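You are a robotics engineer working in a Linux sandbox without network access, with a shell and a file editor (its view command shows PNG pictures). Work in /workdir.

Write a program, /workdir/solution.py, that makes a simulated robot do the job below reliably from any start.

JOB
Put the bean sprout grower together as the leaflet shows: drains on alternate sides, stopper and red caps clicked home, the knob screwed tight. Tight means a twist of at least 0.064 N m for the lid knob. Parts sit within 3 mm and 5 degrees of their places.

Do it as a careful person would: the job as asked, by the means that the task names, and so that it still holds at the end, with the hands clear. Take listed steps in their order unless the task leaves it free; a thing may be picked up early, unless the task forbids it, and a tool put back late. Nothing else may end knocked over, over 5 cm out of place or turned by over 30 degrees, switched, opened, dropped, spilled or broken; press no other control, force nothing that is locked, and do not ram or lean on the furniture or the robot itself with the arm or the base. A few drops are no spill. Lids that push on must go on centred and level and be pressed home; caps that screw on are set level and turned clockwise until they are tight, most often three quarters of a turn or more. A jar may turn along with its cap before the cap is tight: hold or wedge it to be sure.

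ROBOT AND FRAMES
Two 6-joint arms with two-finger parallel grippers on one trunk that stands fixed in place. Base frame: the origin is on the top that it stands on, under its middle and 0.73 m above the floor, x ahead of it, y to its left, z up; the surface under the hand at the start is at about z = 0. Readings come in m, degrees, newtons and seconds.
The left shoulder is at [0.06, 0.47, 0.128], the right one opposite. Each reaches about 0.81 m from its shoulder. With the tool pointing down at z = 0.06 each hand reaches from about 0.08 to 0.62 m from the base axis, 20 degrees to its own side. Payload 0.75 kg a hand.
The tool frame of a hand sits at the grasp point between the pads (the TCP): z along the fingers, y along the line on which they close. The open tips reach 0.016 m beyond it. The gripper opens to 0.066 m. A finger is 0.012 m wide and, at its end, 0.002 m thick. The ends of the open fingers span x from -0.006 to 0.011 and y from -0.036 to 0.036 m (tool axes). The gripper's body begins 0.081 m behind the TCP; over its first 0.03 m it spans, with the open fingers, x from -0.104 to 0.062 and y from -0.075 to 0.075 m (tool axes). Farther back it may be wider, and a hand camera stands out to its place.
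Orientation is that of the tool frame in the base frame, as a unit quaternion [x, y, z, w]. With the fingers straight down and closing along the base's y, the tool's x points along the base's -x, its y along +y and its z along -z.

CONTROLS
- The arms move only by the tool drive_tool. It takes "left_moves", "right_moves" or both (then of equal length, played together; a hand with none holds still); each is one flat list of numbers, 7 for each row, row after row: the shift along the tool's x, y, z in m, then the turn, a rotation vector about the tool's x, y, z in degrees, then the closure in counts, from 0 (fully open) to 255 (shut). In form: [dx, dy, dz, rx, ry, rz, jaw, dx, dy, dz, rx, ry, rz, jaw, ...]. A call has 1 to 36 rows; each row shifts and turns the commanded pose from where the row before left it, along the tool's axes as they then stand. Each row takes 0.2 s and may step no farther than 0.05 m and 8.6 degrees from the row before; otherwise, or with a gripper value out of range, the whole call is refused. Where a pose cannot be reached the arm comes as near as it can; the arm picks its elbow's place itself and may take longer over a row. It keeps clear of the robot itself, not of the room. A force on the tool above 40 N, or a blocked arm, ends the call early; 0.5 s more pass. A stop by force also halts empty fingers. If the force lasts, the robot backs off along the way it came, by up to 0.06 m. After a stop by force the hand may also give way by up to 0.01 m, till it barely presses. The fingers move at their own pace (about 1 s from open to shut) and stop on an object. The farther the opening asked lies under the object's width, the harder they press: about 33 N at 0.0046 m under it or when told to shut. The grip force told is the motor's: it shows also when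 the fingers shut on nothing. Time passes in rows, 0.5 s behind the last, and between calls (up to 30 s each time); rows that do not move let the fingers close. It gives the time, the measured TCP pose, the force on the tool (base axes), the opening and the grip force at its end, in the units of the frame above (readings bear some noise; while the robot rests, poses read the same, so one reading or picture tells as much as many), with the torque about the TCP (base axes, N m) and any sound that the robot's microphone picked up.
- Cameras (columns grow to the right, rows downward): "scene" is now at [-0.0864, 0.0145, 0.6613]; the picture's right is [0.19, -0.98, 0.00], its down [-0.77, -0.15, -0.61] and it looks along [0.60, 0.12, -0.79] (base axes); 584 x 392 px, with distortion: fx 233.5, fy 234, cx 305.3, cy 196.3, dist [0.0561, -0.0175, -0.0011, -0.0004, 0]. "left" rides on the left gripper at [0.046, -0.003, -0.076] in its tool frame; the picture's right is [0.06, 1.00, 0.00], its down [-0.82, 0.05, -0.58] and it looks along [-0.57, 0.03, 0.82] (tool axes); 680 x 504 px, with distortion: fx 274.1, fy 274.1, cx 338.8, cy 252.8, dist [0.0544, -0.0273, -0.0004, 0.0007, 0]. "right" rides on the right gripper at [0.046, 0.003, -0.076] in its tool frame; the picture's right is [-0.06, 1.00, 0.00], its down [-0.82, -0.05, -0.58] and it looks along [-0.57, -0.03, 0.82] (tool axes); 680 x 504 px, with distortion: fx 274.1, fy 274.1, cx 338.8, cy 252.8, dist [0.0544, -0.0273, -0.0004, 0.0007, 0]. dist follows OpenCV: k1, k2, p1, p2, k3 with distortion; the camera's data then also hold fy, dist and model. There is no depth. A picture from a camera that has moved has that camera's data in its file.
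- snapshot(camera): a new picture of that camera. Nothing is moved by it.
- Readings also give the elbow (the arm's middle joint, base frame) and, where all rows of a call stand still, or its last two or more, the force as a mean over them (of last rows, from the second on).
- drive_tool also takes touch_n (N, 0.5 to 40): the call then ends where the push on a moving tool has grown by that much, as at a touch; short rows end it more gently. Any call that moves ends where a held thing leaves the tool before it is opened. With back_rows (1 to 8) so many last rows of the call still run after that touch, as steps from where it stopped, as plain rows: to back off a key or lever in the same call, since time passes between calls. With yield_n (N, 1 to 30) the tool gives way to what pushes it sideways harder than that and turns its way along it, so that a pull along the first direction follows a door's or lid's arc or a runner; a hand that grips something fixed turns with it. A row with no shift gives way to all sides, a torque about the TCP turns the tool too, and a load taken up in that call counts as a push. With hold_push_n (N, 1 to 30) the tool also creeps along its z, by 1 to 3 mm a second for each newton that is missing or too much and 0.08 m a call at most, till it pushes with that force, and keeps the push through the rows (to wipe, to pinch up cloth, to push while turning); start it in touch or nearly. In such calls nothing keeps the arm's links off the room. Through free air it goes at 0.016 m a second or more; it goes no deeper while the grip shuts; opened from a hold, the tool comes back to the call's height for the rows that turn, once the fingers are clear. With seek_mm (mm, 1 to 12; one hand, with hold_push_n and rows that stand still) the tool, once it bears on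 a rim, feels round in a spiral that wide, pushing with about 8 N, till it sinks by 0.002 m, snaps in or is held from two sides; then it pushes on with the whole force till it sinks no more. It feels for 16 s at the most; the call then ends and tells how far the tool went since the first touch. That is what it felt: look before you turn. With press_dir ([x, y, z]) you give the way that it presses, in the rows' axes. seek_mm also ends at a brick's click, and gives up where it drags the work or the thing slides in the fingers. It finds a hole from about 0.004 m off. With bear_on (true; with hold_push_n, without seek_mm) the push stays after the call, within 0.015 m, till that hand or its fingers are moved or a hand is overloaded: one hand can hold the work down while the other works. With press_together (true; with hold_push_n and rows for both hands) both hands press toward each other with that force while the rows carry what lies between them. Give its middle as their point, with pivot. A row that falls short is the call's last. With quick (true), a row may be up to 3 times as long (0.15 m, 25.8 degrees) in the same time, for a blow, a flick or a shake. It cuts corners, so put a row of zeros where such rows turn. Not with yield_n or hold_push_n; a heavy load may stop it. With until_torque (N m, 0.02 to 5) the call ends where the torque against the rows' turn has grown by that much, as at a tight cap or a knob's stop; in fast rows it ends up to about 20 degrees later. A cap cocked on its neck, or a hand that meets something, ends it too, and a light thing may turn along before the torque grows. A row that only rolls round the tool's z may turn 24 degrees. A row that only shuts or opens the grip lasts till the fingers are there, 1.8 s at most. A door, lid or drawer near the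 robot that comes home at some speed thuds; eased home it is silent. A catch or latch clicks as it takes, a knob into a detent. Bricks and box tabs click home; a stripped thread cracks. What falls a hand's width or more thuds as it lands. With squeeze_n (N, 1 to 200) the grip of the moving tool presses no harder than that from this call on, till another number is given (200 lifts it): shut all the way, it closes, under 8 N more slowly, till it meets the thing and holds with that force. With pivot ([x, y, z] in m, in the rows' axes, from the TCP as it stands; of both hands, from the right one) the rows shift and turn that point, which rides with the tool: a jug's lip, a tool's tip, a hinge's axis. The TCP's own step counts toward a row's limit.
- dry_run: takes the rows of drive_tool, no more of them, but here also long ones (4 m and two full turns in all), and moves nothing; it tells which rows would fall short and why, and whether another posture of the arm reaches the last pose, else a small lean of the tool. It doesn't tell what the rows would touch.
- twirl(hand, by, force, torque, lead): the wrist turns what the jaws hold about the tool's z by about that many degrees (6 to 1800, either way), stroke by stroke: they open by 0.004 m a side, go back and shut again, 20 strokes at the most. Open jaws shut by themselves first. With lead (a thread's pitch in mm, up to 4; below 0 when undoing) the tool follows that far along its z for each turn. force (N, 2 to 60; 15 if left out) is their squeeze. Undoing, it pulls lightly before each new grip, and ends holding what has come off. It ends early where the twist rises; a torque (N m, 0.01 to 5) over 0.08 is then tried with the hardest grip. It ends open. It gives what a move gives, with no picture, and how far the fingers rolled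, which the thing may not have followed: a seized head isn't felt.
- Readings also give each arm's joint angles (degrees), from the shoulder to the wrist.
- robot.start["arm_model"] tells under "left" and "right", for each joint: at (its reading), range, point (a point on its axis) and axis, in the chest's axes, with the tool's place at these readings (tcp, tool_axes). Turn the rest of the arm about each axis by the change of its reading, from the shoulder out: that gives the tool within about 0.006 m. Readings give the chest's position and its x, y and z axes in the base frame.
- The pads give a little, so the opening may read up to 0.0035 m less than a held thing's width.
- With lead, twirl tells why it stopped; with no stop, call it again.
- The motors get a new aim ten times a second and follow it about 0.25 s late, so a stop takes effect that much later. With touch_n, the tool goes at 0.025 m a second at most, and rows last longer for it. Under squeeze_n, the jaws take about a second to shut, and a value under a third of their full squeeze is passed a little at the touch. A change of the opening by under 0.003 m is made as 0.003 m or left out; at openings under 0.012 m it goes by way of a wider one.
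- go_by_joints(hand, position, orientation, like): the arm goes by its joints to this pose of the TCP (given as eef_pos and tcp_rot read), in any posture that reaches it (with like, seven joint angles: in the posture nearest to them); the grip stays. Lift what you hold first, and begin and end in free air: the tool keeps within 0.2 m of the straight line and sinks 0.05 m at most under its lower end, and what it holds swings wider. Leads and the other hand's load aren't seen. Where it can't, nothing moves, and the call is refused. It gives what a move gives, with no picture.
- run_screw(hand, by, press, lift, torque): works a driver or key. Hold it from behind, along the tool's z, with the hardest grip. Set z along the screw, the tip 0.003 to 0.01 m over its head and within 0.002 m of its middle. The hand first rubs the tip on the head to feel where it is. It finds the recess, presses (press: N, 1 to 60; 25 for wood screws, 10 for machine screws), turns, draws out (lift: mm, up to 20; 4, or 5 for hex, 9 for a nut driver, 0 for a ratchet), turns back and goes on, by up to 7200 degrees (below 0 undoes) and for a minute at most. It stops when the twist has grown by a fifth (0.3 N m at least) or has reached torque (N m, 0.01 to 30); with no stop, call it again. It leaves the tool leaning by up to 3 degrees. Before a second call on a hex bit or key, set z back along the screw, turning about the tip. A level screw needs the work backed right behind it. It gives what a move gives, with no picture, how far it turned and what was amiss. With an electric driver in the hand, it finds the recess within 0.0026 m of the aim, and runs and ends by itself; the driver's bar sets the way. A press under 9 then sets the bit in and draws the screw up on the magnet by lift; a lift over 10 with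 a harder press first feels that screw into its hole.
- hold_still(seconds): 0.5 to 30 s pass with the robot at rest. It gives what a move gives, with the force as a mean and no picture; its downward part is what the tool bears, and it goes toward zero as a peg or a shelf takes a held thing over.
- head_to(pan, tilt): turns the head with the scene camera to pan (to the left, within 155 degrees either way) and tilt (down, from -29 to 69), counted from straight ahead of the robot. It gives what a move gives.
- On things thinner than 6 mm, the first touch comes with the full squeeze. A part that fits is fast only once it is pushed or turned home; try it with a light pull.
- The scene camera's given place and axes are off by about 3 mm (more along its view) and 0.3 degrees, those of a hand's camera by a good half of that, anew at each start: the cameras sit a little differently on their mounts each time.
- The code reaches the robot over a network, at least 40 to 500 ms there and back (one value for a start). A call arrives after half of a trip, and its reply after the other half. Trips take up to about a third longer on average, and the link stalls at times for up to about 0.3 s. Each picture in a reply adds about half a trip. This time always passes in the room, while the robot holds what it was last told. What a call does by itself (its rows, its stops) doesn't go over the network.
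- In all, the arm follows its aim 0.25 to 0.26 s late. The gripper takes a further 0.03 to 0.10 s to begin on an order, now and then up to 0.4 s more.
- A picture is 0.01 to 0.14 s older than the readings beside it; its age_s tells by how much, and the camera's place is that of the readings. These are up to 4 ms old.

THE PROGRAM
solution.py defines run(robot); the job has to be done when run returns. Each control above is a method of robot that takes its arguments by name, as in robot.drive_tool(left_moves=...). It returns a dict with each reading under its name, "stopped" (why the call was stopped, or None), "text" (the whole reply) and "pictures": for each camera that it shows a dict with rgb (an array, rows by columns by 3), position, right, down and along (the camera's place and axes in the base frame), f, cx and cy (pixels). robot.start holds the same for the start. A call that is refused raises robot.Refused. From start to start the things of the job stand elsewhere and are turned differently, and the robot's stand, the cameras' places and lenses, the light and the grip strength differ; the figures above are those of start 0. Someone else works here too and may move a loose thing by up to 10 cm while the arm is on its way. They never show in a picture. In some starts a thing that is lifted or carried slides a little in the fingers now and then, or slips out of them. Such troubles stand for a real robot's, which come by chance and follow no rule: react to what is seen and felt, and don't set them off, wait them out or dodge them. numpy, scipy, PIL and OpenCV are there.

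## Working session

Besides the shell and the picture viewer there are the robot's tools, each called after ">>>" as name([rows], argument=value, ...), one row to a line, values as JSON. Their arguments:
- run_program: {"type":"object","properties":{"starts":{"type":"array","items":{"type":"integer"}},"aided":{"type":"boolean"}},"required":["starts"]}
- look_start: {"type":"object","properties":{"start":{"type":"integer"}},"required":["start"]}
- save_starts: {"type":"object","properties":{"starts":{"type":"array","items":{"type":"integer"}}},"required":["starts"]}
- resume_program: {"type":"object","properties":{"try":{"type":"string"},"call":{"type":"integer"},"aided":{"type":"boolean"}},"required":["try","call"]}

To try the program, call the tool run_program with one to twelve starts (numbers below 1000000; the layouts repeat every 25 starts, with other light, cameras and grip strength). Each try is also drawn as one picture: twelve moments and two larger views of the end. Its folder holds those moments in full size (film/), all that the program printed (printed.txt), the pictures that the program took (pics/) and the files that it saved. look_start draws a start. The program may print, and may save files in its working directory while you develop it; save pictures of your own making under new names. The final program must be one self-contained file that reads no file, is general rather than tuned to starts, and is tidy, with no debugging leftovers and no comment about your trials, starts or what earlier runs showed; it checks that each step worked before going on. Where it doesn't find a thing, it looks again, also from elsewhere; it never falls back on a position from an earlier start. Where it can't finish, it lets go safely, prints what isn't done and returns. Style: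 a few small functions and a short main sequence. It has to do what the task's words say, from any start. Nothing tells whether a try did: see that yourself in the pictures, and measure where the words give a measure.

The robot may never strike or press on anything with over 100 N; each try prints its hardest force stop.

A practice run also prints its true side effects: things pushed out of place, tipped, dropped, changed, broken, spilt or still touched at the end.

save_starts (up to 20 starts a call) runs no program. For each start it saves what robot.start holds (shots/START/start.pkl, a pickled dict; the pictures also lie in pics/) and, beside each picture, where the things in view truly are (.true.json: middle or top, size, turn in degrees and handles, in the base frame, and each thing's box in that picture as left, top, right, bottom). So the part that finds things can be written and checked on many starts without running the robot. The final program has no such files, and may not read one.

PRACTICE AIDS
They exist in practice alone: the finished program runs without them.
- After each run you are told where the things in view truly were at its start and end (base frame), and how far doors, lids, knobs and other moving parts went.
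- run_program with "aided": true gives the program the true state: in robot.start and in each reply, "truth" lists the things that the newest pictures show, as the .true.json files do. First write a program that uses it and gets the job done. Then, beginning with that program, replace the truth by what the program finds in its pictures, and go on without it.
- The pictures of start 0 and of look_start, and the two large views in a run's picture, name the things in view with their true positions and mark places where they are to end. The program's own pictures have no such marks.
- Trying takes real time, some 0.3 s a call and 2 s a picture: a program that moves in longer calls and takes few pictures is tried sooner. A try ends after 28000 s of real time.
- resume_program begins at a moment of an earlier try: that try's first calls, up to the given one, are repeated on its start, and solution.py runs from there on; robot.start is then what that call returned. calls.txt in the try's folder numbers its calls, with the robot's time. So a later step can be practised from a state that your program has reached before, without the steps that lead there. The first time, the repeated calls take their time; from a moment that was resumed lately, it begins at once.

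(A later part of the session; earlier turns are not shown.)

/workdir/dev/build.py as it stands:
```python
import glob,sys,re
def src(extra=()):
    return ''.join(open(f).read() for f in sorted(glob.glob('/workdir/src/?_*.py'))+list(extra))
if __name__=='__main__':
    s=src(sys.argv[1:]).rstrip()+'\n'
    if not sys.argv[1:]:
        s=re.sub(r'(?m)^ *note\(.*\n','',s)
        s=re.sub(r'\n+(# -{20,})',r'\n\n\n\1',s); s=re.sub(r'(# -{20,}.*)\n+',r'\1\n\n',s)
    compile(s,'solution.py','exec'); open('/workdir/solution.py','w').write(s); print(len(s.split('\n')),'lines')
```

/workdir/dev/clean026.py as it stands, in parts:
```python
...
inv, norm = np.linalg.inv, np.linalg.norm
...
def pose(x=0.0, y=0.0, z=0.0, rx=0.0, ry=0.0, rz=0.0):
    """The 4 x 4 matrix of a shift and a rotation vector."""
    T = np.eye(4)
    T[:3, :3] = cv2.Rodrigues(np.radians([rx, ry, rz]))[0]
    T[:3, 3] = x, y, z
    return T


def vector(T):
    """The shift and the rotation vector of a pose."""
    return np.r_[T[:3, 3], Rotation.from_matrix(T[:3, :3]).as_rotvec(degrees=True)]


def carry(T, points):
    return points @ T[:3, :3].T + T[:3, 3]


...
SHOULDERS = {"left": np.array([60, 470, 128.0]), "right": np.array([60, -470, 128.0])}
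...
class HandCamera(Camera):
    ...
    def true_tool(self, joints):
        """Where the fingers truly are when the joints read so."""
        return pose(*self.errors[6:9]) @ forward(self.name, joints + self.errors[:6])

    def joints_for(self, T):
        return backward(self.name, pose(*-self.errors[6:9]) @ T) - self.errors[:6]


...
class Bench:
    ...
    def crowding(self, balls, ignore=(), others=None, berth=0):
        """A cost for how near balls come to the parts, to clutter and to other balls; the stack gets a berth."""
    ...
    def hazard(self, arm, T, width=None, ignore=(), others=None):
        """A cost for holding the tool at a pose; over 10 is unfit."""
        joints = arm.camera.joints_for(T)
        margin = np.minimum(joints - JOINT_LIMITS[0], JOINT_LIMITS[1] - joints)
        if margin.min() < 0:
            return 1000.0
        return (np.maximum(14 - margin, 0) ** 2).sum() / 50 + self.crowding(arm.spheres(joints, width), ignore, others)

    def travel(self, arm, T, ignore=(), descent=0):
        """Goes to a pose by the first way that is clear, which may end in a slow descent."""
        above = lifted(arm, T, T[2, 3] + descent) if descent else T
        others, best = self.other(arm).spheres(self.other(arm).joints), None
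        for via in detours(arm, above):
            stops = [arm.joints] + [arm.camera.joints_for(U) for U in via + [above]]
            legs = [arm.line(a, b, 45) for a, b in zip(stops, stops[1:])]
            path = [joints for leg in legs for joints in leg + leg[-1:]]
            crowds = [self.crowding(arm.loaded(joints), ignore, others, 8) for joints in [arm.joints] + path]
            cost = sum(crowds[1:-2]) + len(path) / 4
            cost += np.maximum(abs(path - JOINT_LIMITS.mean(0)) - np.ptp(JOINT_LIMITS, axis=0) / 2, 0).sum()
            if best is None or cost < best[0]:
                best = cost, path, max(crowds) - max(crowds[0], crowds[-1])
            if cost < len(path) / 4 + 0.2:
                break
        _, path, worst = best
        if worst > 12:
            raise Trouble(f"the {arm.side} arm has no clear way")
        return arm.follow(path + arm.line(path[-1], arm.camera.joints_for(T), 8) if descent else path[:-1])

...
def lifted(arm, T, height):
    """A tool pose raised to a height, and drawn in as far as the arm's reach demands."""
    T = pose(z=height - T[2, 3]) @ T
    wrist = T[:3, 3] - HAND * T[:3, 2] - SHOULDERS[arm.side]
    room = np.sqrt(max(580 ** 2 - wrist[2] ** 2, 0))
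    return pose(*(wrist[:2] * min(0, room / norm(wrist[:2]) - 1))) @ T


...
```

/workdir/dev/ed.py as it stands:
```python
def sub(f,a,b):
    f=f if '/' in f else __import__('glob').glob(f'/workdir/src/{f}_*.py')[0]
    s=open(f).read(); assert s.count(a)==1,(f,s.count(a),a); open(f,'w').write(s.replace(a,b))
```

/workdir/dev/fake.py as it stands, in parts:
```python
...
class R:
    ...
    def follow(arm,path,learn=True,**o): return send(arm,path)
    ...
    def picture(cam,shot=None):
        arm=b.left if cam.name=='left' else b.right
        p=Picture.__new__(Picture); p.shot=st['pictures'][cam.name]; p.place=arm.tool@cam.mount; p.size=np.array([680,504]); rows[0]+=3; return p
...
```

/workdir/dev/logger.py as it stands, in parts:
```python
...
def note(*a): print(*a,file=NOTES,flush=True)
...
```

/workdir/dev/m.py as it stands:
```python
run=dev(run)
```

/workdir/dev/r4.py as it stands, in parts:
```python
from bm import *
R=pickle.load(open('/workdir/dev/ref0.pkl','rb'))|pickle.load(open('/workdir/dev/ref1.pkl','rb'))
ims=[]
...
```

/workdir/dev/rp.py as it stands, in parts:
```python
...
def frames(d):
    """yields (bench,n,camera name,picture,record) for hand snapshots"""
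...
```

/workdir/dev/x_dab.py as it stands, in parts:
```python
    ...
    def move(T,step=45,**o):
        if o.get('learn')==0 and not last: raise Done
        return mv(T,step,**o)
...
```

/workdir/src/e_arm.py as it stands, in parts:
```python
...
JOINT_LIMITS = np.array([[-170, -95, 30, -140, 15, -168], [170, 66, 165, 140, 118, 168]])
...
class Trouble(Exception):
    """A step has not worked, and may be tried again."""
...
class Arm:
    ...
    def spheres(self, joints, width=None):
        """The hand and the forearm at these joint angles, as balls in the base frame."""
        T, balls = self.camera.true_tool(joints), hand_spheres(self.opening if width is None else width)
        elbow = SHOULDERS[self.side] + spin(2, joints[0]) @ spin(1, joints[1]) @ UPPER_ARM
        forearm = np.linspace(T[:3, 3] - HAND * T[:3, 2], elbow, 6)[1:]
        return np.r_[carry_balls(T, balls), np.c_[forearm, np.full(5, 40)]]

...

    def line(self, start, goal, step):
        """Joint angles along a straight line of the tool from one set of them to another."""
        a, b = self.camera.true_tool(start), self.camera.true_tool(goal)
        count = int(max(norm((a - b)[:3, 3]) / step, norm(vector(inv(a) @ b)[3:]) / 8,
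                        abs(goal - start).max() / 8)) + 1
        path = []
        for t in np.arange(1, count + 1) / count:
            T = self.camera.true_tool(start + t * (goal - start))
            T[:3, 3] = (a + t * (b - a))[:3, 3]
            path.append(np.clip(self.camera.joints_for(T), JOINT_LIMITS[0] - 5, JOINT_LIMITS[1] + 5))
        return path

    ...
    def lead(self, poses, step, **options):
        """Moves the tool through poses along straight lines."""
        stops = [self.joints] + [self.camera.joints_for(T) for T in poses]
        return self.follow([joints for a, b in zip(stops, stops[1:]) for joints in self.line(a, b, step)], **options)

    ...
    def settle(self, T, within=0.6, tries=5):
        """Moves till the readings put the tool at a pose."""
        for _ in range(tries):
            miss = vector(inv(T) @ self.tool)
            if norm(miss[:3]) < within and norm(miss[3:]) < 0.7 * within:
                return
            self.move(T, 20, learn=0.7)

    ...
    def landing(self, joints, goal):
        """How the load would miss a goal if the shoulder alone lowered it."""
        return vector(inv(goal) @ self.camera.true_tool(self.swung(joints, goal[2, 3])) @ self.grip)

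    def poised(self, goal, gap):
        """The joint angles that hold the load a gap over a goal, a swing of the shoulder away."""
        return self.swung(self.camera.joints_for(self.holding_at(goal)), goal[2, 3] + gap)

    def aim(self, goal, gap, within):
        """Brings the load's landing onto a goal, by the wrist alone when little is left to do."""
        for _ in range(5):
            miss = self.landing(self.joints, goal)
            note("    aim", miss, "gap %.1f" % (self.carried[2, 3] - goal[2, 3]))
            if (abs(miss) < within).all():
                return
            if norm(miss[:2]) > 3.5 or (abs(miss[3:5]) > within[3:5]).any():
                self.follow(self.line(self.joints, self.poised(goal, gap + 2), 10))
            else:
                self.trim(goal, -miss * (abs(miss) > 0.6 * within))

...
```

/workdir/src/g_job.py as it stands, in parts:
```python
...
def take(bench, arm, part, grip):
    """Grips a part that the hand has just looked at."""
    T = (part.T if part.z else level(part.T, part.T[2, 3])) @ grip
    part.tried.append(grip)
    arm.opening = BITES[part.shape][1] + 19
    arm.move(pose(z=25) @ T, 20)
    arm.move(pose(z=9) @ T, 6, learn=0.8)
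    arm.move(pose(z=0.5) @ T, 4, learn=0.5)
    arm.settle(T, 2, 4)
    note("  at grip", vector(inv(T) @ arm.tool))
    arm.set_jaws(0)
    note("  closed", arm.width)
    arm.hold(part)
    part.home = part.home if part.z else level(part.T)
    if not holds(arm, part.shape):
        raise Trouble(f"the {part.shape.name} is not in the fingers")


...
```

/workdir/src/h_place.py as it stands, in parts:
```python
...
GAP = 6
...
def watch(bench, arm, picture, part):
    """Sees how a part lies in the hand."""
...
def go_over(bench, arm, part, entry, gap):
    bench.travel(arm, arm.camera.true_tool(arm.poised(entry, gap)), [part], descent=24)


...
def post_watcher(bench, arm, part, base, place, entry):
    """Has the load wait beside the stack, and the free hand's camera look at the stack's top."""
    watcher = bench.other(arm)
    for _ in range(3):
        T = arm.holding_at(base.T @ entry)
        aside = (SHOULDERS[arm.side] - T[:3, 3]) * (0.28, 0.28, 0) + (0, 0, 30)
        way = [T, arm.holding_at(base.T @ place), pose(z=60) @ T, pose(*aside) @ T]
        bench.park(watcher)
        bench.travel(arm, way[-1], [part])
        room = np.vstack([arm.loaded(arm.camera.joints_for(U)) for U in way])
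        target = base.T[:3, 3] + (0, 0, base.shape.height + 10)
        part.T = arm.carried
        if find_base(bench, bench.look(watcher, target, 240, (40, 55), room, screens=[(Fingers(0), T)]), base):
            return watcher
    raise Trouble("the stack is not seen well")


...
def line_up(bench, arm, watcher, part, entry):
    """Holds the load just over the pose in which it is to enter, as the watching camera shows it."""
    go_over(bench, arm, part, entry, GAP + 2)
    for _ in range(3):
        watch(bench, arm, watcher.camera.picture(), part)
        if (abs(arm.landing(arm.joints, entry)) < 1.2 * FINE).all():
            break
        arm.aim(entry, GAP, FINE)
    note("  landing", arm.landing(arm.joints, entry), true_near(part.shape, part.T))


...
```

```bash
cd /workdir/dev; rm -rf src_bak8; cp -r ../src src_bak8; cat ed.py; cat > /tmp/e1.py <<'E'
import sys; sys.path.insert(0,'/workdir/dev')
from ed import sub
sub('e','''    def line(self, start, goal, step):''','''    def margins(self, T):
        """How far each joint stays from its limits with the tool at a pose."""
        joints = self.camera.joints_for(T)
        return np.minimum(joints - JOINT_LIMITS[0], JOINT_LIMITS[1] - joints)

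    def within_reach(self, T):
        """A tool pose, leant about its TCP as far as the elbow's limit demands."""
        axis = np.cross((0, 0, 1), -carry(inv(T), SHOULDERS[self.side]))
        for _ in range(25):
            if self.margins(T)[2] < -4:
                T = T @ pose(0, 0, 0, *axis / norm(axis))
        return T

    def line(self, start, goal, step):''')
sub('e','''[self.camera.joints_for(T) for T in poses]''','''[self.camera.joints_for(self.within_reach(T)) for T in poses]''')
sub('e','''            miss = self.landing(self.joints, goal)
            note("    aim"''','''            miss, low = self.landing(self.joints, goal), (self.carried - goal)[2, 3] < gap / 4
            note("    aim"''')
sub('e','''            if norm(miss[:2]) > 3.5 or (abs(miss[3:5]) > within[3:5]).any():
                self.follow(self.line(self.joints, self.poised(goal, gap + 2), 10))''','''            if low or norm(miss[:2]) > 3.5 or (abs(miss[3:5]) > within[3:5]).any():
                self.follow(self.line(self.joints, self.poised(goal, gap + 2 + 2 * low), 10))''')
sub('f','''        joints = arm.camera.joints_for(T)
        margin = np.minimum(joints - JOINT_LIMITS[0], JOINT_LIMITS[1] - joints)
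        if margin.min() < 0:
            return 1000.0
        return (np.maximum(14 - margin, 0) ** 2).sum() / 50 + self.crowding(arm.spheres(joints, width), ignore, others)
''','''        margins = arm.margins(T)
        if margins.min() < 0:
            return 1000.0
        balls = arm.spheres(arm.camera.joints_for(T), width)
        return (np.maximum(14 - margins, 0) ** 2).sum() / 50 + self.crowding(balls, ignore, others)
''')
sub('f','''        above = lifted(arm, T, T[2, 3] + descent) if descent else T
''','''        if arm.margins(T).min() < -6:
            raise Trouble(f"the {arm.side} arm does not reach far enough")
        above = lifted(arm, T, T[2, 3] + descent) if descent else T
''')
sub('g','''    arm.settle(T, 2, 4)
''','''    note("  over grip", (arm.tool - T)[2, 3])
    if (arm.tool - T)[2, 3] > 10:
        arm.move(pose(z=70) @ T, 15)
        raise Trouble(f"the fingers have met something over the {part.shape.name}")
    arm.settle(T, 2, 4)
''')
sub('h','''        bench.travel(arm, way[-1], [part])
''','''        bench.travel(arm, arm.within_reach(way[-1]), [part])
        watch(bench, arm, arm.camera.picture(), part)
''')
sub('h','''    go_over(bench, arm, part, entry, GAP + 2)
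    for _ in range(3):
        watch''','''    go_over(bench, arm, part, entry, GAP + 5)
    for _ in range(3):
        watch''')
E
python3 /tmp/e1.py; python3 build.py logger.py m.py; python3 fake.py 7 17 18 2>&1 | tail -5; cat > /tmp/t.py <<'E'
import sys,pickle,os
sys.path.insert(0,'/workdir/dev')
from rp import *
for b,i,cam,pic,r in frames('/workdir/runs/031_start317'):
    pass
a=b.right; a.joints=np.array([72.6,26.6,47.7,-1,107.4,-143.7]); T=pose(z=50)@a.tool; U=a.within_reach(T); print(vector(inv(T)@U),a.camera.joints_for(T),a.camera.joints_for(U))
for j in a.line(a.joints,a.camera.joints_for(U),15): print(j,a.camera.true_tool(j)[:3,3])
E
python3 /tmp/t.py
```

```text
def sub(f,a,b):
    f=f if '/' in f else __import__('glob').glob(f'/workdir/src/{f}_*.py')[0]
    s=open(f).read(); assert s.count(a)==1,(f,s.count(a),a); open(f,'w').write(s.replace(a,b))
1752 lines
7 spot(200,-48,-89) |S |G |M seem27 |C |G |M seem45 seem42 |C |G |M planr48/15 seem44 |C |B |C |L |K seel47 rows 2294 cpu 11s
17 spot(200,-18,-89)   shift green tray [  85. -180.    0.    0.    0.  -90.] 8.845017646908524 spot(200,-18,-89) |S planl18/20 sees31 |G seeg29 |M |C |G seeg29 |M seem44 seem42 |C |G seeg28 |M planr33/0 seem39 |C |B seeb29 |C |L seel46 |K seel49 rows 2391 cpu 12s
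18 spot(200,-18,-89)   shift mesh [  70. -165.    0.    0.    0.  -90.] 7.9645915210828395 spot(200,-18,-89) |S |G seeg32 |M seem27 |C |G |M seem46 seem42 |C |G |M seem39 |C |B |C |L seel47 |K rows 2295 cpu 13s
[0.   0.   0.   1.19 1.61 0.  ] [  72.6    37.59   17.56   -1.    126.54 -143.69] [  72.6    32.     28.06   -0.99  119.64 -143.69]
[  72.6    27.27   44.1    -1.    109.83 -143.7 ] [202.29 -14.62 265.35]
[  72.6    28.25   39.91   -0.99  112.54 -143.7 ] [202.29 -14.62 277.85]
[  72.6    29.7    34.82   -0.99  115.68 -143.7 ] [202.29 -14.62 290.35]
[  72.6    32.     28.06   -0.99  119.64 -143.69] [202.29 -14.62 302.85]
```

```bash
cd /workdir/dev; python3 -c "
from ed import sub
sub('h','arm.within_reach(way[-1])','way[-1]')"; python3 build.py logger.py m.py
```

```text
1752 lines
```

>>> run_program(starts=[317,318,322,323,324,325,326,327,328,329,330,331], aided=true)

```text
start 317: the program ran to its end; ended at 888 s after 453 calls; force stops 0; side effects: none; picture: runs/032_start317/film.png
truly, at the start (base frame, m): drip basin middle [0.307, -0.064, 0.028], turned -90.0 degrees; sprouting tray middle [0.138, 0.045, 0.022], turned -71.0 degrees; seed mesh middle [0.219, -0.235, 0.012], turned -89.0 degrees; sprouting tray middle [0.165, 0.294, 0.022], turned -83.0 degrees; seed mesh middle [0.252, -0.414, 0.012], turned -87.0 degrees; sprouting tray middle [0.324, 0.121, 0.022], turned -96.0 degrees; seed mesh middle [0.417, -0.213, 0.012], turned -94.0 degrees; watering tray middle [0.386, 0.277, 0.022], turned -87.0 degrees; grower lid middle [0.458, -0.384, 0.018], turned -49.0 degrees; basin stopper middle [0.489, 0.049, 0.017], turned -75.0 degrees; siphon cap middle [0.423, 0.051, 0.012], turned -98.0 degrees; siphon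 cap middle [0.438, -0.002, 0.012], turned -114.0 degrees; siphon cap middle [0.409, -0.125, 0.012], turned -93.0 degrees; siphon cap middle [0.322, -0.24, 0.012], turned -88.0 degrees; lid knob middle [0.46, -0.049, 0.013], turned -78.0 degrees; sprout grower leaflet middle [0.651, 0.025, 0.133], turned -81.0 degrees
truly, at the end (base frame, m): drip basin middle [0.202, -0.014, 0.028], turned -87.0 degrees; sprouting tray middle [0.203, -0.013, 0.147], turned -89.0 degrees; sprouting tray middle [0.203, -0.014, 0.109], turned 92.0 degrees; sprouting tray middle [0.202, -0.014, 0.071], turned -88.0 degrees; watering tray middle [0.203, -0.013, 0.185], turned 91.0 degrees; grower lid middle [0.203, -0.013, 0.219], turned -89.0 degrees; lid knob middle [0.203, -0.013, 0.238], turned -63.0 degrees; mung bean tin middle [0.342, 0.46, 0.067], turned -90.0 degrees; rinsing jug middle [0.351, -0.56, 0.06], turned -90.0 degrees
The grower is put together.

start 318: the program ran to its end; ended at 851 s after 502 calls; force stops 0; side effects: none; picture: runs/032_start318/film.png
truly, at the start (base frame, m): drip basin middle [0.306, 0.018, 0.028], turned -90.0 degrees; sprouting tray middle [0.124, 0.153, 0.022], turned -70.0 degrees; seed mesh middle [0.151, -0.047, 0.012], turned -92.0 degrees; sprouting tray middle [0.243, 0.326, 0.022], turned -103.0 degrees; seed mesh middle [0.206, -0.24, 0.012], turned -107.0 degrees; sprouting tray middle [0.403, 0.181, 0.022], turned -89.0 degrees; seed mesh middle [0.367, -0.164, 0.012], turned -83.0 degrees; watering tray middle [0.408, 0.363, 0.022], turned -95.0 degrees; grower lid middle [0.409, -0.357, 0.018], turned -103.0 degrees; basin stopper middle [0.453, 0.083, 0.017], turned -85.0 degrees; siphon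 cap middle [0.309, 0.158, 0.012], turned -97.0 degrees; siphon cap middle [0.405, 0.076, 0.012], turned -107.0 degrees; siphon cap middle [0.404, -0.005, 0.012], turned -62.0 degrees; siphon cap middle [0.435, -0.045, 0.012], turned -76.0 degrees; lid knob middle [0.452, 0.004, 0.013], turned -77.0 degrees; sprout grower leaflet middle [0.626, -0.063, 0.133], turned -98.0 degrees
truly, at the end (base frame, m): drip basin middle [0.212, -0.012, 0.028], turned -89.0 degrees; sprouting tray middle [0.212, -0.012, 0.071], turned -90.0 degrees; sprouting tray middle [0.212, -0.012, 0.109], turned 90.0 degrees; sprouting tray middle [0.212, -0.012, 0.147], turned -90.0 degrees; watering tray middle [0.211, -0.011, 0.185], turned 90.0 degrees; grower lid middle [0.211, -0.012, 0.219], turned -90.0 degrees; lid knob middle [0.211, -0.012, 0.238], turned -5.0 degrees; mung bean tin middle [0.342, 0.51, 0.067], turned -90.0 degrees; rinsing jug middle [0.351, -0.51, 0.06], turned -90.0 degrees
Trying again: the mesh is not seen in the hand.
Trying again: the green tray is not seen in the hand.
Trying again: the right arm has not got there.
The grower is put together.

start 322: the program ran to its end; ended at 793 s after 467 calls; force stops 0; side effects: none; picture: runs/032_start322/film.png
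truly, at the start (base frame, m): drip basin middle [0.262, -0.008, 0.028], turned -99.0 degrees; sprouting tray middle [0.188, 0.162, 0.022], turned -80.0 degrees; seed mesh middle [0.217, -0.169, 0.012], turned -100.0 degrees; sprouting tray middle [0.228, 0.336, 0.022], turned -66.0 degrees; seed mesh middle [0.157, -0.331, 0.012], turned -117.0 degrees; sprouting tray middle [0.419, 0.156, 0.022], turned -85.0 degrees; seed mesh middle [0.396, -0.178, 0.012], turned -89.0 degrees; watering tray middle [0.431, 0.313, 0.022], turned -89.0 degrees; grower lid middle [0.41, -0.337, 0.018], turned -92.0 degrees; basin stopper middle [0.469, 0.051, 0.017], turned -93.0 degrees; siphon cap middle [0.407, 0.049, 0.012], turned -57.0 degrees; siphon cap middle [0.412, 0.001, 0.012], turned -115.0 degrees; siphon cap middle [0.388, -0.067, 0.012], turned -55.0 degrees; siphon cap middle [0.486, -0.102, 0.012], turned -76.0 degrees; lid knob middle [0.47, 0.003, 0.013], turned -88.0 degrees; sprout grower leaflet middle [0.649, -0.1, 0.133], turned -102.0 degrees
truly, at the end (base frame, m): drip basin middle [0.214, -0.011, 0.028], turned -87.0 degrees; sprouting tray middle [0.214, -0.011, 0.071], turned -87.0 degrees; sprouting tray middle [0.214, -0.011, 0.147], turned -88.0 degrees; sprouting tray middle [0.214, -0.011, 0.109], turned 92.0 degrees; watering tray middle [0.213, -0.011, 0.185], turned 92.0 degrees; grower lid middle [0.213, -0.011, 0.219], turned -88.0 degrees; lid knob middle [0.213, -0.011, 0.238], turned -71.0 degrees; mung bean tin middle [0.342, 0.51, 0.067], turned -90.0 degrees; rinsing jug middle [0.351, -0.51, 0.06], turned -90.0 degrees
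Trying again: the stopper does not snap in.
The grower is put together.

start 323: the program ran to its end; ended at 814 s after 480 calls; force stops 0; side effects: none; picture: runs/032_start323/film.png
truly, at the start (base frame, m): drip basin middle [0.283, -0.005, 0.028], turned -78.0 degrees; sprouting tray middle [0.263, 0.177, 0.022], turned -92.0 degrees; seed mesh middle [0.201, -0.175, 0.012], turned -84.0 degrees; sprouting tray middle [0.245, 0.372, 0.022], turned -92.0 degrees; seed mesh middle [0.218, -0.356, 0.012], turned -120.0 degrees; sprouting tray middle [0.427, 0.171, 0.022], turned -86.0 degrees; seed mesh middle [0.412, -0.197, 0.012], turned -103.0 degrees; watering tray middle [0.435, 0.347, 0.022], turned -101.0 degrees; grower lid middle [0.395, -0.368, 0.018], turned -92.0 degrees; basin stopper middle [0.474, 0.051, 0.017], turned -82.0 degrees; siphon cap middle [0.419, 0.059, 0.012], turned -107.0 degrees; siphon cap middle [0.411, 0.005, 0.012], turned -95.0 degrees; siphon cap middle [0.408, -0.077, 0.012], turned -84.0 degrees; siphon cap middle [0.487, -0.072, 0.012], turned -68.0 degrees; lid knob middle [0.455, -0.012, 0.013], turned -89.0 degrees; sprout grower leaflet middle [0.626, -0.088, 0.133], turned -92.0 degrees
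truly, at the end (base frame, m): drip basin middle [0.211, -0.016, 0.028], turned -89.0 degrees; sprouting tray middle [0.21, -0.016, 0.109], turned 90.0 degrees; sprouting tray middle [0.21, -0.016, 0.147], turned -91.0 degrees; sprouting tray middle [0.21, -0.016, 0.071], turned -89.0 degrees; watering tray middle [0.211, -0.016, 0.185], turned 89.0 degrees; grower lid middle [0.211, -0.015, 0.219], turned -91.0 degrees; lid knob middle [0.211, -0.015, 0.238], turned 0.0 degrees; mung bean tin middle [0.342, 0.51, 0.067], turned -90.0 degrees; rinsing jug middle [0.351, -0.51, 0.06], turned -90.0 degrees
The grower is put together.

start 324: the program ran to its end; ended at 901 s after 434 calls; force stops 0; side effects: none; picture: runs/032_start324/film.png
truly, at the start (base frame, m): drip basin middle [0.3, -0.006, 0.028], turned -94.0 degrees; sprouting tray middle [0.252, 0.166, 0.022], turned -77.0 degrees; seed mesh middle [0.126, -0.087, 0.012], turned -107.0 degrees; sprouting tray middle [0.254, 0.341, 0.022], turned -96.0 degrees; seed mesh middle [0.185, -0.289, 0.012], turned -69.0 degrees; sprouting tray middle [0.414, 0.188, 0.022], turned -91.0 degrees; seed mesh middle [0.356, -0.162, 0.012], turned -81.0 degrees; watering tray middle [0.417, 0.37, 0.022], turned -93.0 degrees; grower lid middle [0.484, -0.326, 0.018], turned -106.0 degrees; basin stopper middle [0.476, 0.063, 0.017], turned -72.0 degrees; siphon cap middle [0.423, 0.061, 0.012], turned -71.0 degrees; siphon cap middle [0.398, 0.023, 0.012], turned -97.0 degrees; siphon cap middle [0.406, -0.053, 0.012], turned -78.0 degrees; siphon cap middle [0.468, -0.107, 0.012], turned -108.0 degrees; lid knob middle [0.472, 0.005, 0.013], turned -93.0 degrees; sprout grower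 leaflet middle [0.619, 0.055, 0.133], turned -93.0 degrees
truly, at the end (base frame, m): drip basin middle [0.206, -0.012, 0.028], turned -88.0 degrees; sprouting tray middle [0.206, -0.012, 0.071], turned -89.0 degrees; sprouting tray middle [0.206, -0.012, 0.109], turned 90.0 degrees; sprouting tray middle [0.206, -0.012, 0.147], turned -90.0 degrees; watering tray middle [0.206, -0.011, 0.185], turned 90.0 degrees; grower lid middle [0.206, -0.011, 0.219], turned -90.0 degrees; lid knob middle [0.206, -0.011, 0.238], turned -85.0 degrees; mung bean tin middle [0.342, 0.51, 0.067], turned -90.0 degrees; rinsing jug middle [0.351, -0.51, 0.06], turned -90.0 degrees
The grower is put together.

start 325: the program ran to its end; ended at 833 s after 466 calls; force stops 0; side effects: none; picture: runs/032_start325/film.png
truly, at the start (base frame, m): drip basin middle [0.264, -0.008, 0.028], turned -86.0 degrees; sprouting tray middle [0.189, 0.164, 0.022], turned -70.0 degrees; seed mesh middle [0.253, -0.172, 0.012], turned -84.0 degrees; sprouting tray middle [0.236, 0.35, 0.022], turned -78.0 degrees; seed mesh middle [0.215, -0.328, 0.012], turned -100.0 degrees; sprouting tray middle [0.481, 0.169, 0.022], turned -84.0 degrees; seed mesh middle [0.449, -0.164, 0.012], turned -96.0 degrees; watering tray middle [0.478, 0.35, 0.022], turned -109.0 degrees; grower lid middle [0.432, -0.32, 0.018], turned -100.0 degrees; basin stopper middle [0.355, 0.094, 0.017], turned -95.0 degrees; siphon cap middle [0.415, -0.072, 0.012], turned -76.0 degrees; siphon cap middle [0.362, -0.028, 0.012], turned -97.0 degrees; siphon cap middle [0.419, -0.015, 0.012], turned -110.0 degrees; siphon cap middle [0.438, 0.061, 0.012], turned -103.0 degrees; lid knob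 middle [0.517, 0.019, 0.013], turned -87.0 degrees; mung bean tin middle [0.342, 0.51, 0.067], turned -90.0 degrees
truly, at the end (base frame, m): drip basin middle [0.205, -0.016, 0.028], turned -89.0 degrees; sprouting tray middle [0.205, -0.016, 0.071], turned -90.0 degrees; sprouting tray middle [0.205, -0.016, 0.109], turned 90.0 degrees; sprouting tray middle [0.205, -0.016, 0.147], turned -91.0 degrees; watering tray middle [0.206, -0.016, 0.185], turned 89.0 degrees; grower lid middle [0.206, -0.015, 0.219], turned -91.0 degrees; lid knob middle [0.206, -0.015, 0.238], turned -71.0 degrees; mung bean tin middle [0.342, 0.51, 0.067], turned -90.0 degrees; rinsing jug middle [0.351, -0.51, 0.06], turned -90.0 degrees
Trying again: the mesh is not seen in the hand.
The grower is put together.

start 326: the program ran to its end; ended at 765 s after 463 calls; force stops 0; side effects: none; picture: runs/032_start326/film.png
truly, at the start (base frame, m): drip basin middle [0.267, -0.052, 0.028], turned -69.0 degrees; sprouting tray middle [0.268, 0.129, 0.022], turned -91.0 degrees; seed mesh middle [0.251, -0.219, 0.012], turned -85.0 degrees; sprouting tray middle [0.191, 0.279, 0.022], turned -100.0 degrees; seed mesh middle [0.204, -0.358, 0.012], turned -94.0 degrees; sprouting tray middle [0.411, 0.124, 0.022], turned -88.0 degrees; seed mesh middle [0.417, -0.23, 0.012], turned -71.0 degrees; watering tray middle [0.389, 0.296, 0.022], turned -93.0 degrees; grower lid middle [0.448, -0.406, 0.018], turned -92.0 degrees; basin stopper middle [0.477, 0.001, 0.017], turned -67.0 degrees; siphon cap middle [0.421, 0.029, 0.012], turned -68.0 degrees; siphon cap middle [0.426, -0.016, 0.012], turned -89.0 degrees; siphon cap middle [0.386, -0.077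, 0.012], turned -75.0 degrees; siphon cap middle [0.471, -0.096, 0.012], turned -79.0 degrees; lid knob middle [0.474, -0.053, 0.013], turned -93.0 degrees; sprout grower leaflet middle [0.659, -0.015, 0.133], turned -79.0 degrees
truly, at the end (base frame, m): drip basin middle [0.207, -0.034, 0.028], turned -91.0 degrees; sprouting tray middle [0.207, -0.033, 0.071], turned -91.0 degrees; sprouting tray middle [0.207, -0.033, 0.109], turned 89.0 degrees; sprouting tray middle [0.207, -0.032, 0.147], turned -90.0 degrees; watering tray middle [0.207, -0.032, 0.185], turned 90.0 degrees; grower lid middle [0.207, -0.031, 0.219], turned -90.0 degrees; lid knob middle [0.207, -0.031, 0.238], turned -92.0 degrees; mung bean tin middle [0.342, 0.46, 0.067], turned -90.0 degrees; rinsing jug middle [0.351, -0.56, 0.06], turned -90.0 degrees
The grower is put together.

start 327: the program ran to its end; ended at 805 s after 457 calls; force stops 0; side effects: none; picture: runs/032_start327/film.png
truly, at the start (base frame, m): drip basin middle [0.246, 0.01, 0.028], turned -84.0 degrees; sprouting tray middle [0.239, 0.173, 0.022], turned -98.0 degrees; seed mesh middle [0.254, -0.164, 0.012], turned -83.0 degrees; sprouting tray middle [0.253, 0.345, 0.022], turned -102.0 degrees; seed mesh middle [0.221, -0.337, 0.012], turned -77.0 degrees; sprouting tray middle [0.402, 0.176, 0.022], turned -79.0 degrees; seed mesh middle [0.415, -0.161, 0.012], turned -80.0 degrees; watering tray middle [0.435, 0.349, 0.022], turned -77.0 degrees; grower lid middle [0.425, -0.325, 0.018], turned -108.0 degrees; basin stopper middle [0.356, 0.054, 0.017], turned -63.0 degrees; siphon cap middle [0.353, -0.016, 0.012], turned -73.0 degrees; siphon cap middle [0.402,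 0.057, 0.012], turned -104.0 degrees; siphon cap middle [0.367, -0.056, 0.012], turned -59.0 degrees; siphon cap middle [0.456, 0.039, 0.012], turned -119.0 degrees; lid knob middle [0.453, -0.013, 0.013], turned -78.0 degrees; sprout grower leaflet middle [0.645, -0.113, 0.133], turned -81.0 degrees
truly, at the end (base frame, m): drip basin middle [0.201, -0.015, 0.028], turned -89.0 degrees; sprouting tray middle [0.202, -0.014, 0.071], turned -89.0 degrees; sprouting tray middle [0.202, -0.013, 0.147], turned -90.0 degrees; sprouting tray middle [0.202, -0.014, 0.109], turned 90.0 degrees; watering tray middle [0.202, -0.013, 0.185], turned 91.0 degrees; grower lid middle [0.202, -0.012, 0.219], turned -89.0 degrees; lid knob middle [0.202, -0.012, 0.238], turned 10.0 degrees; mung bean tin middle [0.342, 0.51, 0.067], turned -90.0 degrees; rinsing jug middle [0.351, -0.51, 0.06], turned -90.0 degrees
Trying again: the mesh does not sit.
The grower is put together.

start 328: the program ran to its end; ended at 839 s after 537 calls; force stops 0; side effects: none; picture: runs/032_start328/film.png
truly, at the start (base frame, m): drip basin middle [0.242, -0.061, 0.028], turned -102.0 degrees; sprouting tray middle [0.217, 0.129, 0.022], turned -94.0 degrees; seed mesh middle [0.22, -0.231, 0.012], turned -88.0 degrees; sprouting tray middle [0.161, 0.293, 0.022], turned -82.0 degrees; seed mesh middle [0.073, -0.245, 0.012], turned -90.0 degrees; sprouting tray middle [0.398, 0.135, 0.022], turned -88.0 degrees; seed mesh middle [0.373, -0.224, 0.012], turned -96.0 degrees; watering tray middle [0.332, 0.305, 0.022], turned -84.0 degrees; grower lid middle [0.367, -0.391, 0.018], turned -123.0 degrees; basin stopper middle [0.424, 0.015, 0.017], turned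 -69.0 degrees; siphon cap middle [0.378, 0.033, 0.012], turned -74.0 degrees; siphon cap middle [0.358, -0.036, 0.012], turned -100.0 degrees; siphon cap middle [0.351, -0.092, 0.012], turned -71.0 degrees; siphon cap middle [0.443, -0.129, 0.012], turned -92.0 degrees; lid knob middle [0.44, -0.047, 0.013], turned -51.0 degrees; rinsing jug middle [0.301, -0.56, 0.06], turned -90.0 degrees
truly, at the end (base frame, m): drip basin middle [0.211, -0.039, 0.028], turned -88.0 degrees; sprouting tray middle [0.211, -0.038, 0.071], turned -88.0 degrees; sprouting tray middle [0.211, -0.037, 0.147], turned -88.0 degrees; sprouting tray middle [0.211, -0.038, 0.109], turned 92.0 degrees; watering tray middle [0.211, -0.037, 0.185], turned 92.0 degrees; grower lid middle [0.211, -0.036, 0.219], turned -88.0 degrees; lid knob middle [0.211, -0.036, 0.238], turned 11.0 degrees; mung bean tin middle [0.292, 0.46, 0.067], turned -90.0 degrees; rinsing jug middle [0.301, -0.56, 0.06], turned -90.0 degrees
Trying again: the green tray does not go in.
The grower is put together.

start 329: the program ran to its end; ended at 900 s after 475 calls; force stops 1, the hardest at 40 N; side effects: none; picture: runs/032_start329/film.png
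truly, at the start (base frame, m): drip basin middle [0.257, 0.0, 0.028], turned -108.0 degrees; sprouting tray middle [0.187, 0.179, 0.022], turned -90.0 degrees; seed mesh middle [0.27, -0.165, 0.012], turned -94.0 degrees; sprouting tray middle [0.255, 0.33, 0.022], turned -85.0 degrees; seed mesh middle [0.312, -0.321, 0.012], turned -109.0 degrees; sprouting tray middle [0.428, 0.169, 0.022], turned -87.0 degrees; seed mesh middle [0.42, -0.16, 0.012], turned -84.0 degrees; watering tray middle [0.42, 0.341, 0.022], turned -88.0 degrees; grower lid middle [0.494, -0.341, 0.018], turned -59.0 degrees; basin stopper middle [0.461, 0.04, 0.017], turned -87.0 degrees; siphon cap middle [0.33, 0.142, 0.012], turned -114.0 degrees; siphon cap middle [0.376, 0.021, 0.012], turned -68.0 degrees; siphon cap middle [0.388, -0.041, 0.012], turned -85.0 degrees; siphon cap middle [0.464, -0.059, 0.012], turned -75.0 degrees; lid knob middle [0.465, -0.011, 0.013], turned -101.0 degrees; sprout grower leaflet middle [0.657, 0.026, 0.133], turned -88.0 degrees
truly, at the end (base frame, m): drip basin middle [0.208, -0.015, 0.028], turned -89.0 degrees; sprouting tray middle [0.208, -0.015, 0.071], turned -89.0 degrees; sprouting tray middle [0.209, -0.014, 0.147], turned -89.0 degrees; sprouting tray middle [0.208, -0.015, 0.109], turned 91.0 degrees; watering tray middle [0.209, -0.014, 0.185], turned 91.0 degrees; grower lid middle [0.21, -0.014, 0.219], turned -89.0 degrees; lid knob middle [0.21, -0.014, 0.238], turned -68.0 degrees; mung bean tin middle [0.342, 0.51, 0.067], turned -90.0 degrees; rinsing jug middle [0.351, -0.51, 0.06], turned -90.0 degrees
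Trying again: the right arm has not got there.
The grower is put together.

start 330: the program ran to its end; ended at 912 s after 436 calls; force stops 0; side effects: none; picture: runs/032_start330/film.png
truly, at the start (base frame, m): drip basin middle [0.29, 0.005, 0.028], turned -92.0 degrees; sprouting tray middle [0.232, 0.164, 0.022], turned -79.0 degrees; seed mesh middle [0.251, -0.153, 0.012], turned -108.0 degrees; sprouting tray middle [0.263, 0.347, 0.022], turned -94.0 degrees; seed mesh middle [0.169, -0.314, 0.012], turned -87.0 degrees; sprouting tray middle [0.43, 0.186, 0.022], turned -87.0 degrees; seed mesh middle [0.452, -0.168, 0.012], turned -86.0 degrees; watering tray middle [0.484, 0.344, 0.022], turned -77.0 degrees; grower lid middle [0.413, -0.325, 0.018], turned -73.0 degrees; basin stopper middle [0.457, 0.059, 0.017], turned -103.0 degrees; siphon cap middle [0.405, 0.068, 0.012], turned -94.0 degrees; siphon cap middle [0.405, 0.012, 0.012], turned -79.0 degrees; siphon cap middle [0.347, -0.152, 0.012], turned -93.0 degrees; siphon cap middle [0.396, -0.029, 0.012], turned -73.0 degrees; lid knob middle [0.469, -0.013, 0.013], turned -93.0 degrees; sprout grower leaflet middle [0.685, -0.086, 0.133], turned -87.0 degrees
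truly, at the end (base frame, m): drip basin middle [0.189, -0.001, 0.028], turned -93.0 degrees; sprouting tray middle [0.189, 0.0, 0.071], turned -93.0 degrees; sprouting tray middle [0.189, 0.0, 0.147], turned -94.0 degrees; sprouting tray middle [0.189, 0.0, 0.109], turned 87.0 degrees; watering tray middle [0.189, 0.0, 0.185], turned 86.0 degrees; grower lid middle [0.189, 0.001, 0.219], turned -94.0 degrees; lid knob middle [0.189, 0.001, 0.238], turned -67.0 degrees; mung bean tin middle [0.342, 0.51, 0.067], turned -90.0 degrees; rinsing jug middle [0.351, -0.51, 0.06], turned -90.0 degrees
The grower is put together.

start 331: the program ran to its end; ended at 811 s after 449 calls; force stops 0; side effects: none; picture: runs/032_start331/film.png
truly, at the start (base frame, m): drip basin middle [0.267, -0.021, 0.028], turned -91.0 degrees; sprouting tray middle [0.179, 0.154, 0.022], turned -116.0 degrees; seed mesh middle [0.254, -0.175, 0.012], turned -89.0 degrees; sprouting tray middle [0.24, 0.341, 0.022], turned -76.0 degrees; seed mesh middle [0.194, -0.34, 0.012], turned -91.0 degrees; sprouting tray middle [0.388, 0.152, 0.022], turned -94.0 degrees; seed mesh middle [0.425, -0.156, 0.012], turned -78.0 degrees; watering tray middle [0.421, 0.326, 0.022], turned -59.0 degrees; grower lid middle [0.44, -0.334, 0.018], turned -76.0 degrees; basin stopper middle [0.486, 0.062, 0.017], turned -92.0 degrees; siphon cap middle [0.429, 0.053, 0.012], turned -63.0 degrees; siphon cap middle [0.373, -0.039, 0.012], turned -88.0 degrees; siphon cap middle [0.362, 0.022, 0.012], turned -92.0 degrees; siphon cap middle [0.422, -0.018, 0.012], turned -102.0 degrees; lid knob middle [0.47, 0.002, 0.013], turned -108.0 degrees; mung bean tin middle [0.342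, 0.51, 0.067], turned -90.0 degrees
truly, at the end (base frame, m): drip basin middle [0.205, -0.027, 0.028], turned -92.0 degrees; sprouting tray middle [0.205, -0.027, 0.071], turned -92.0 degrees; sprouting tray middle [0.205, -0.026, 0.147], turned -92.0 degrees; sprouting tray middle [0.205, -0.026, 0.109], turned 88.0 degrees; watering tray middle [0.205, -0.025, 0.185], turned 87.0 degrees; grower lid middle [0.205, -0.025, 0.219], turned -93.0 degrees; lid knob middle [0.205, -0.025, 0.238], turned -141.0 degrees; mung bean tin middle [0.342, 0.51, 0.067], turned -90.0 degrees; rinsing jug middle [0.351, -0.51, 0.06], turned -90.0 degrees
The grower is put together.
```

```bash
cd /workdir; cd runs; for s in 318 322 325 327 328 329; do echo "== $s"; grep -n -B7 -A3 "TROUBLE" 032_start$s/notes.txt | grep -v "travel.*cost 0.0\|  look " | cut -c1-150; done
```

```text
== 318
98-  over grip 1.2304595307786599
99-  at grip [ 0.72  0.34 -1.23 -0.34  0.39  0.02]
100-  closed 4.7
102-  find mesh [-0.58 -0.38  0.15 -0.38 -0.48 -0.03] share 0.53 count 42 score 0.20
103-  find mesh [-0.59 -0.41  0.13 -0.32 -0.46  0.  ] share 0.53 count 42 score 0.20
104-  find mesh [-0.59 -0.38  0.16 -0.4  -0.51 -0.03] share 0.53 count 42 score 0.20
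105:  TROUBLE the mesh is not seen in the hand 104
--
251-  over grip -0.5626262692806279
252-  at grip [-0.54  0.04  0.56  0.14 -0.31 -0.15]
253-  closed 2.2
254-  travel left 8 cost 0.6 0.5
255-  find green tray [-0.7   4.07 -3.64  1.26  1.39  0.12] share 0.50 count 32 score 0.01
256-  find green tray [  2.45  -0.82 -20.27   4.93  -1.19   0.18] share 0.49 count 58 score 0.15
257-  find green tray [  2.59 -10.72 -27.65   8.06  -1.03   0.23] share 0.51 count 63 score 0.15
258:  TROUBLE the green tray is not seen in the hand 250
--
397-  find lid [-0.63 -0.27 -1.05 -0.22  0.09 -0.22] share 1.00 count 86 score 0.75
398-  over grip 0.4930364776344369
399-  at grip [ 0.46  0.32 -0.54  0.03 -0.22 -0.18]
400-  closed 22.599999999999998
401-   # 401 drive_tool stopped in row 4 (right hand): the held thing left the tool; the commanded pose is now the measured one ['stopped in row 4 (ri
402:  TROUBLE the right arm has not got there 401
== 322
46-  sunk [ 1.1  -0.78  1.56 -0.02 -0.3  -0.38]
47-  push [ 1.51 -0.6   1.17 -0.07 -0.55 -0.36] [2.5, -7.9, -0.1]
48-  push [ 2.93  0.04  0.81  0.12 -0.85 -0.35] [1.2, -3.3, 3.6]
49-  push [ 4.04  0.59  0.85  0.32 -1.15 -0.25] [1.7, -3.9, 6.5]
50-  push [ 5.02  0.71  0.82  0.45 -1.54 -0.23] [0.6, -1.5, 11.1]
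51-  push [ 6.71  1.19  0.88  0.58 -1.93 -0.21] [-0.2, 0.6, 14.6]
52-  push [ 7.58  1.37  0.97  0.64 -2.42 -0.19] [-0.3, 1.9, 15.9]
53:  TROUBLE the stopper does not snap in 64
== 325
93-  over grip 1.4332297797605094
94-  at grip [ 1.28 -0.25  0.59  0.18 -0.15  0.01]
95-  closed 4.8
97-  find mesh [-0.09 -0.86  0.04  1.17  0.09  0.14] share 0.51 count 39 score 0.22
98-  find mesh [-0.11 -0.9   0.11  1.23  0.2   0.15] share 0.51 count 39 score 0.22
99-  find mesh [ 0.36 -1.61  0.08  2.71  0.15  0.13] share 0.54 count 41 score 0.23
100:  TROUBLE the mesh is not seen in the hand 96
== 327
276-  find mesh [ 0.15  0.24  0.07  0.01 -0.1   0.16] share 0.82 count 86 score 0.51
277-  landing [-0.37 -0.19 -0.09  0.85 -0.78  0.2 ] <201 -12 202 yaw -89 tilt 15>
278-  down [ 0.54 -0.99 -0.07  0.17 -0.05 -0.27]
279-  find mesh [ 0.57 -1.94  1.63 -2.07  0.58 -1.08] share 0.85 count 22 score 0.50
280-  sits [ 0.57 -1.94  1.63 -2.07  0.58 -1.08] <201 -13 145 yaw -89 tilt 0>
281-  find mesh [ 3.89 -3.21  4.73  0.22 -0.1  -0.33] share 0.78 count 35 score 0.43
282-  sits [ 3.89 -3.21  4.73  0.22 -0.1  -0.33] <201 -13 145 yaw -89 tilt 0>
283:  TROUBLE the mesh does not sit 266
== 328
301-  sunk [ 2.88  1.7   3.87  1.03  3.32 -0.11] [ 4.97  1.26  3.29  0.14 -0.47 -0.11] <212 -35 151 yaw -91 tilt 3>
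302-  find green tray [-2.18  0.68  0.75  1.21  3.92  0.2 ] share 0.77 count 141 score 0.12
303-  sunk [4.14 1.75 3.99 1.35 3.12 0.26] [ 6.32  1.08  3.28  0.15 -0.8   0.05] <212 -36 151 yaw -91 tilt 3>
304-  find green tray [-2.99  0.66  0.78  1.12  4.47  0.62] share 0.79 count 144 score 0.11
305-  sunk [4.65 1.57 3.59 0.85 3.25 0.89] [ 7.65  0.92  2.87 -0.25 -1.22  0.26] <212 -37 150 yaw -90 tilt 3>
306-  find green tray [-3.6   0.73  0.67  1.26  4.95  0.85] share 0.77 count 140 score 0.12
307-  sunk [5.95 1.45 3.5  0.97 3.25 1.6 ] [ 9.58  0.76  2.95 -0.25 -1.72  0.74] <212 -38 150 yaw -90 tilt 3>
308:  TROUBLE the green tray does not go in 313
310-  travel left 15 cost 0.9 0.0
== 329
267-    aim [-0.5   1.62 -0.13  0.53 -0.23 -0.01] gap 9.2
268-    aim [ 1.27 -0.03  0.34  0.17 -0.38 -0.14] gap 8.3
269-    aim [ 0.01 -0.12  0.    0.23 -0.03 -0.07] gap 8.9
270-  find mesh [ 0.03 -0.19  0.13 -0.13 -0.07 -0.15] share 0.83 count 85 score 0.48
271-  landing [ 0.06 -0.3   0.01  0.1  -0.11 -0.22] <204 -16 199 yaw -90 tilt 16>
272-  down [-5.57  0.88 39.45  1.45  5.05 -0.98]
273-   # 266 drive_tool stopped in row 2 (right hand): the force on the tool passed its limit at 40 N (the readings are from after the stop); the comm
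274:  TROUBLE the right arm has not got there 266
```

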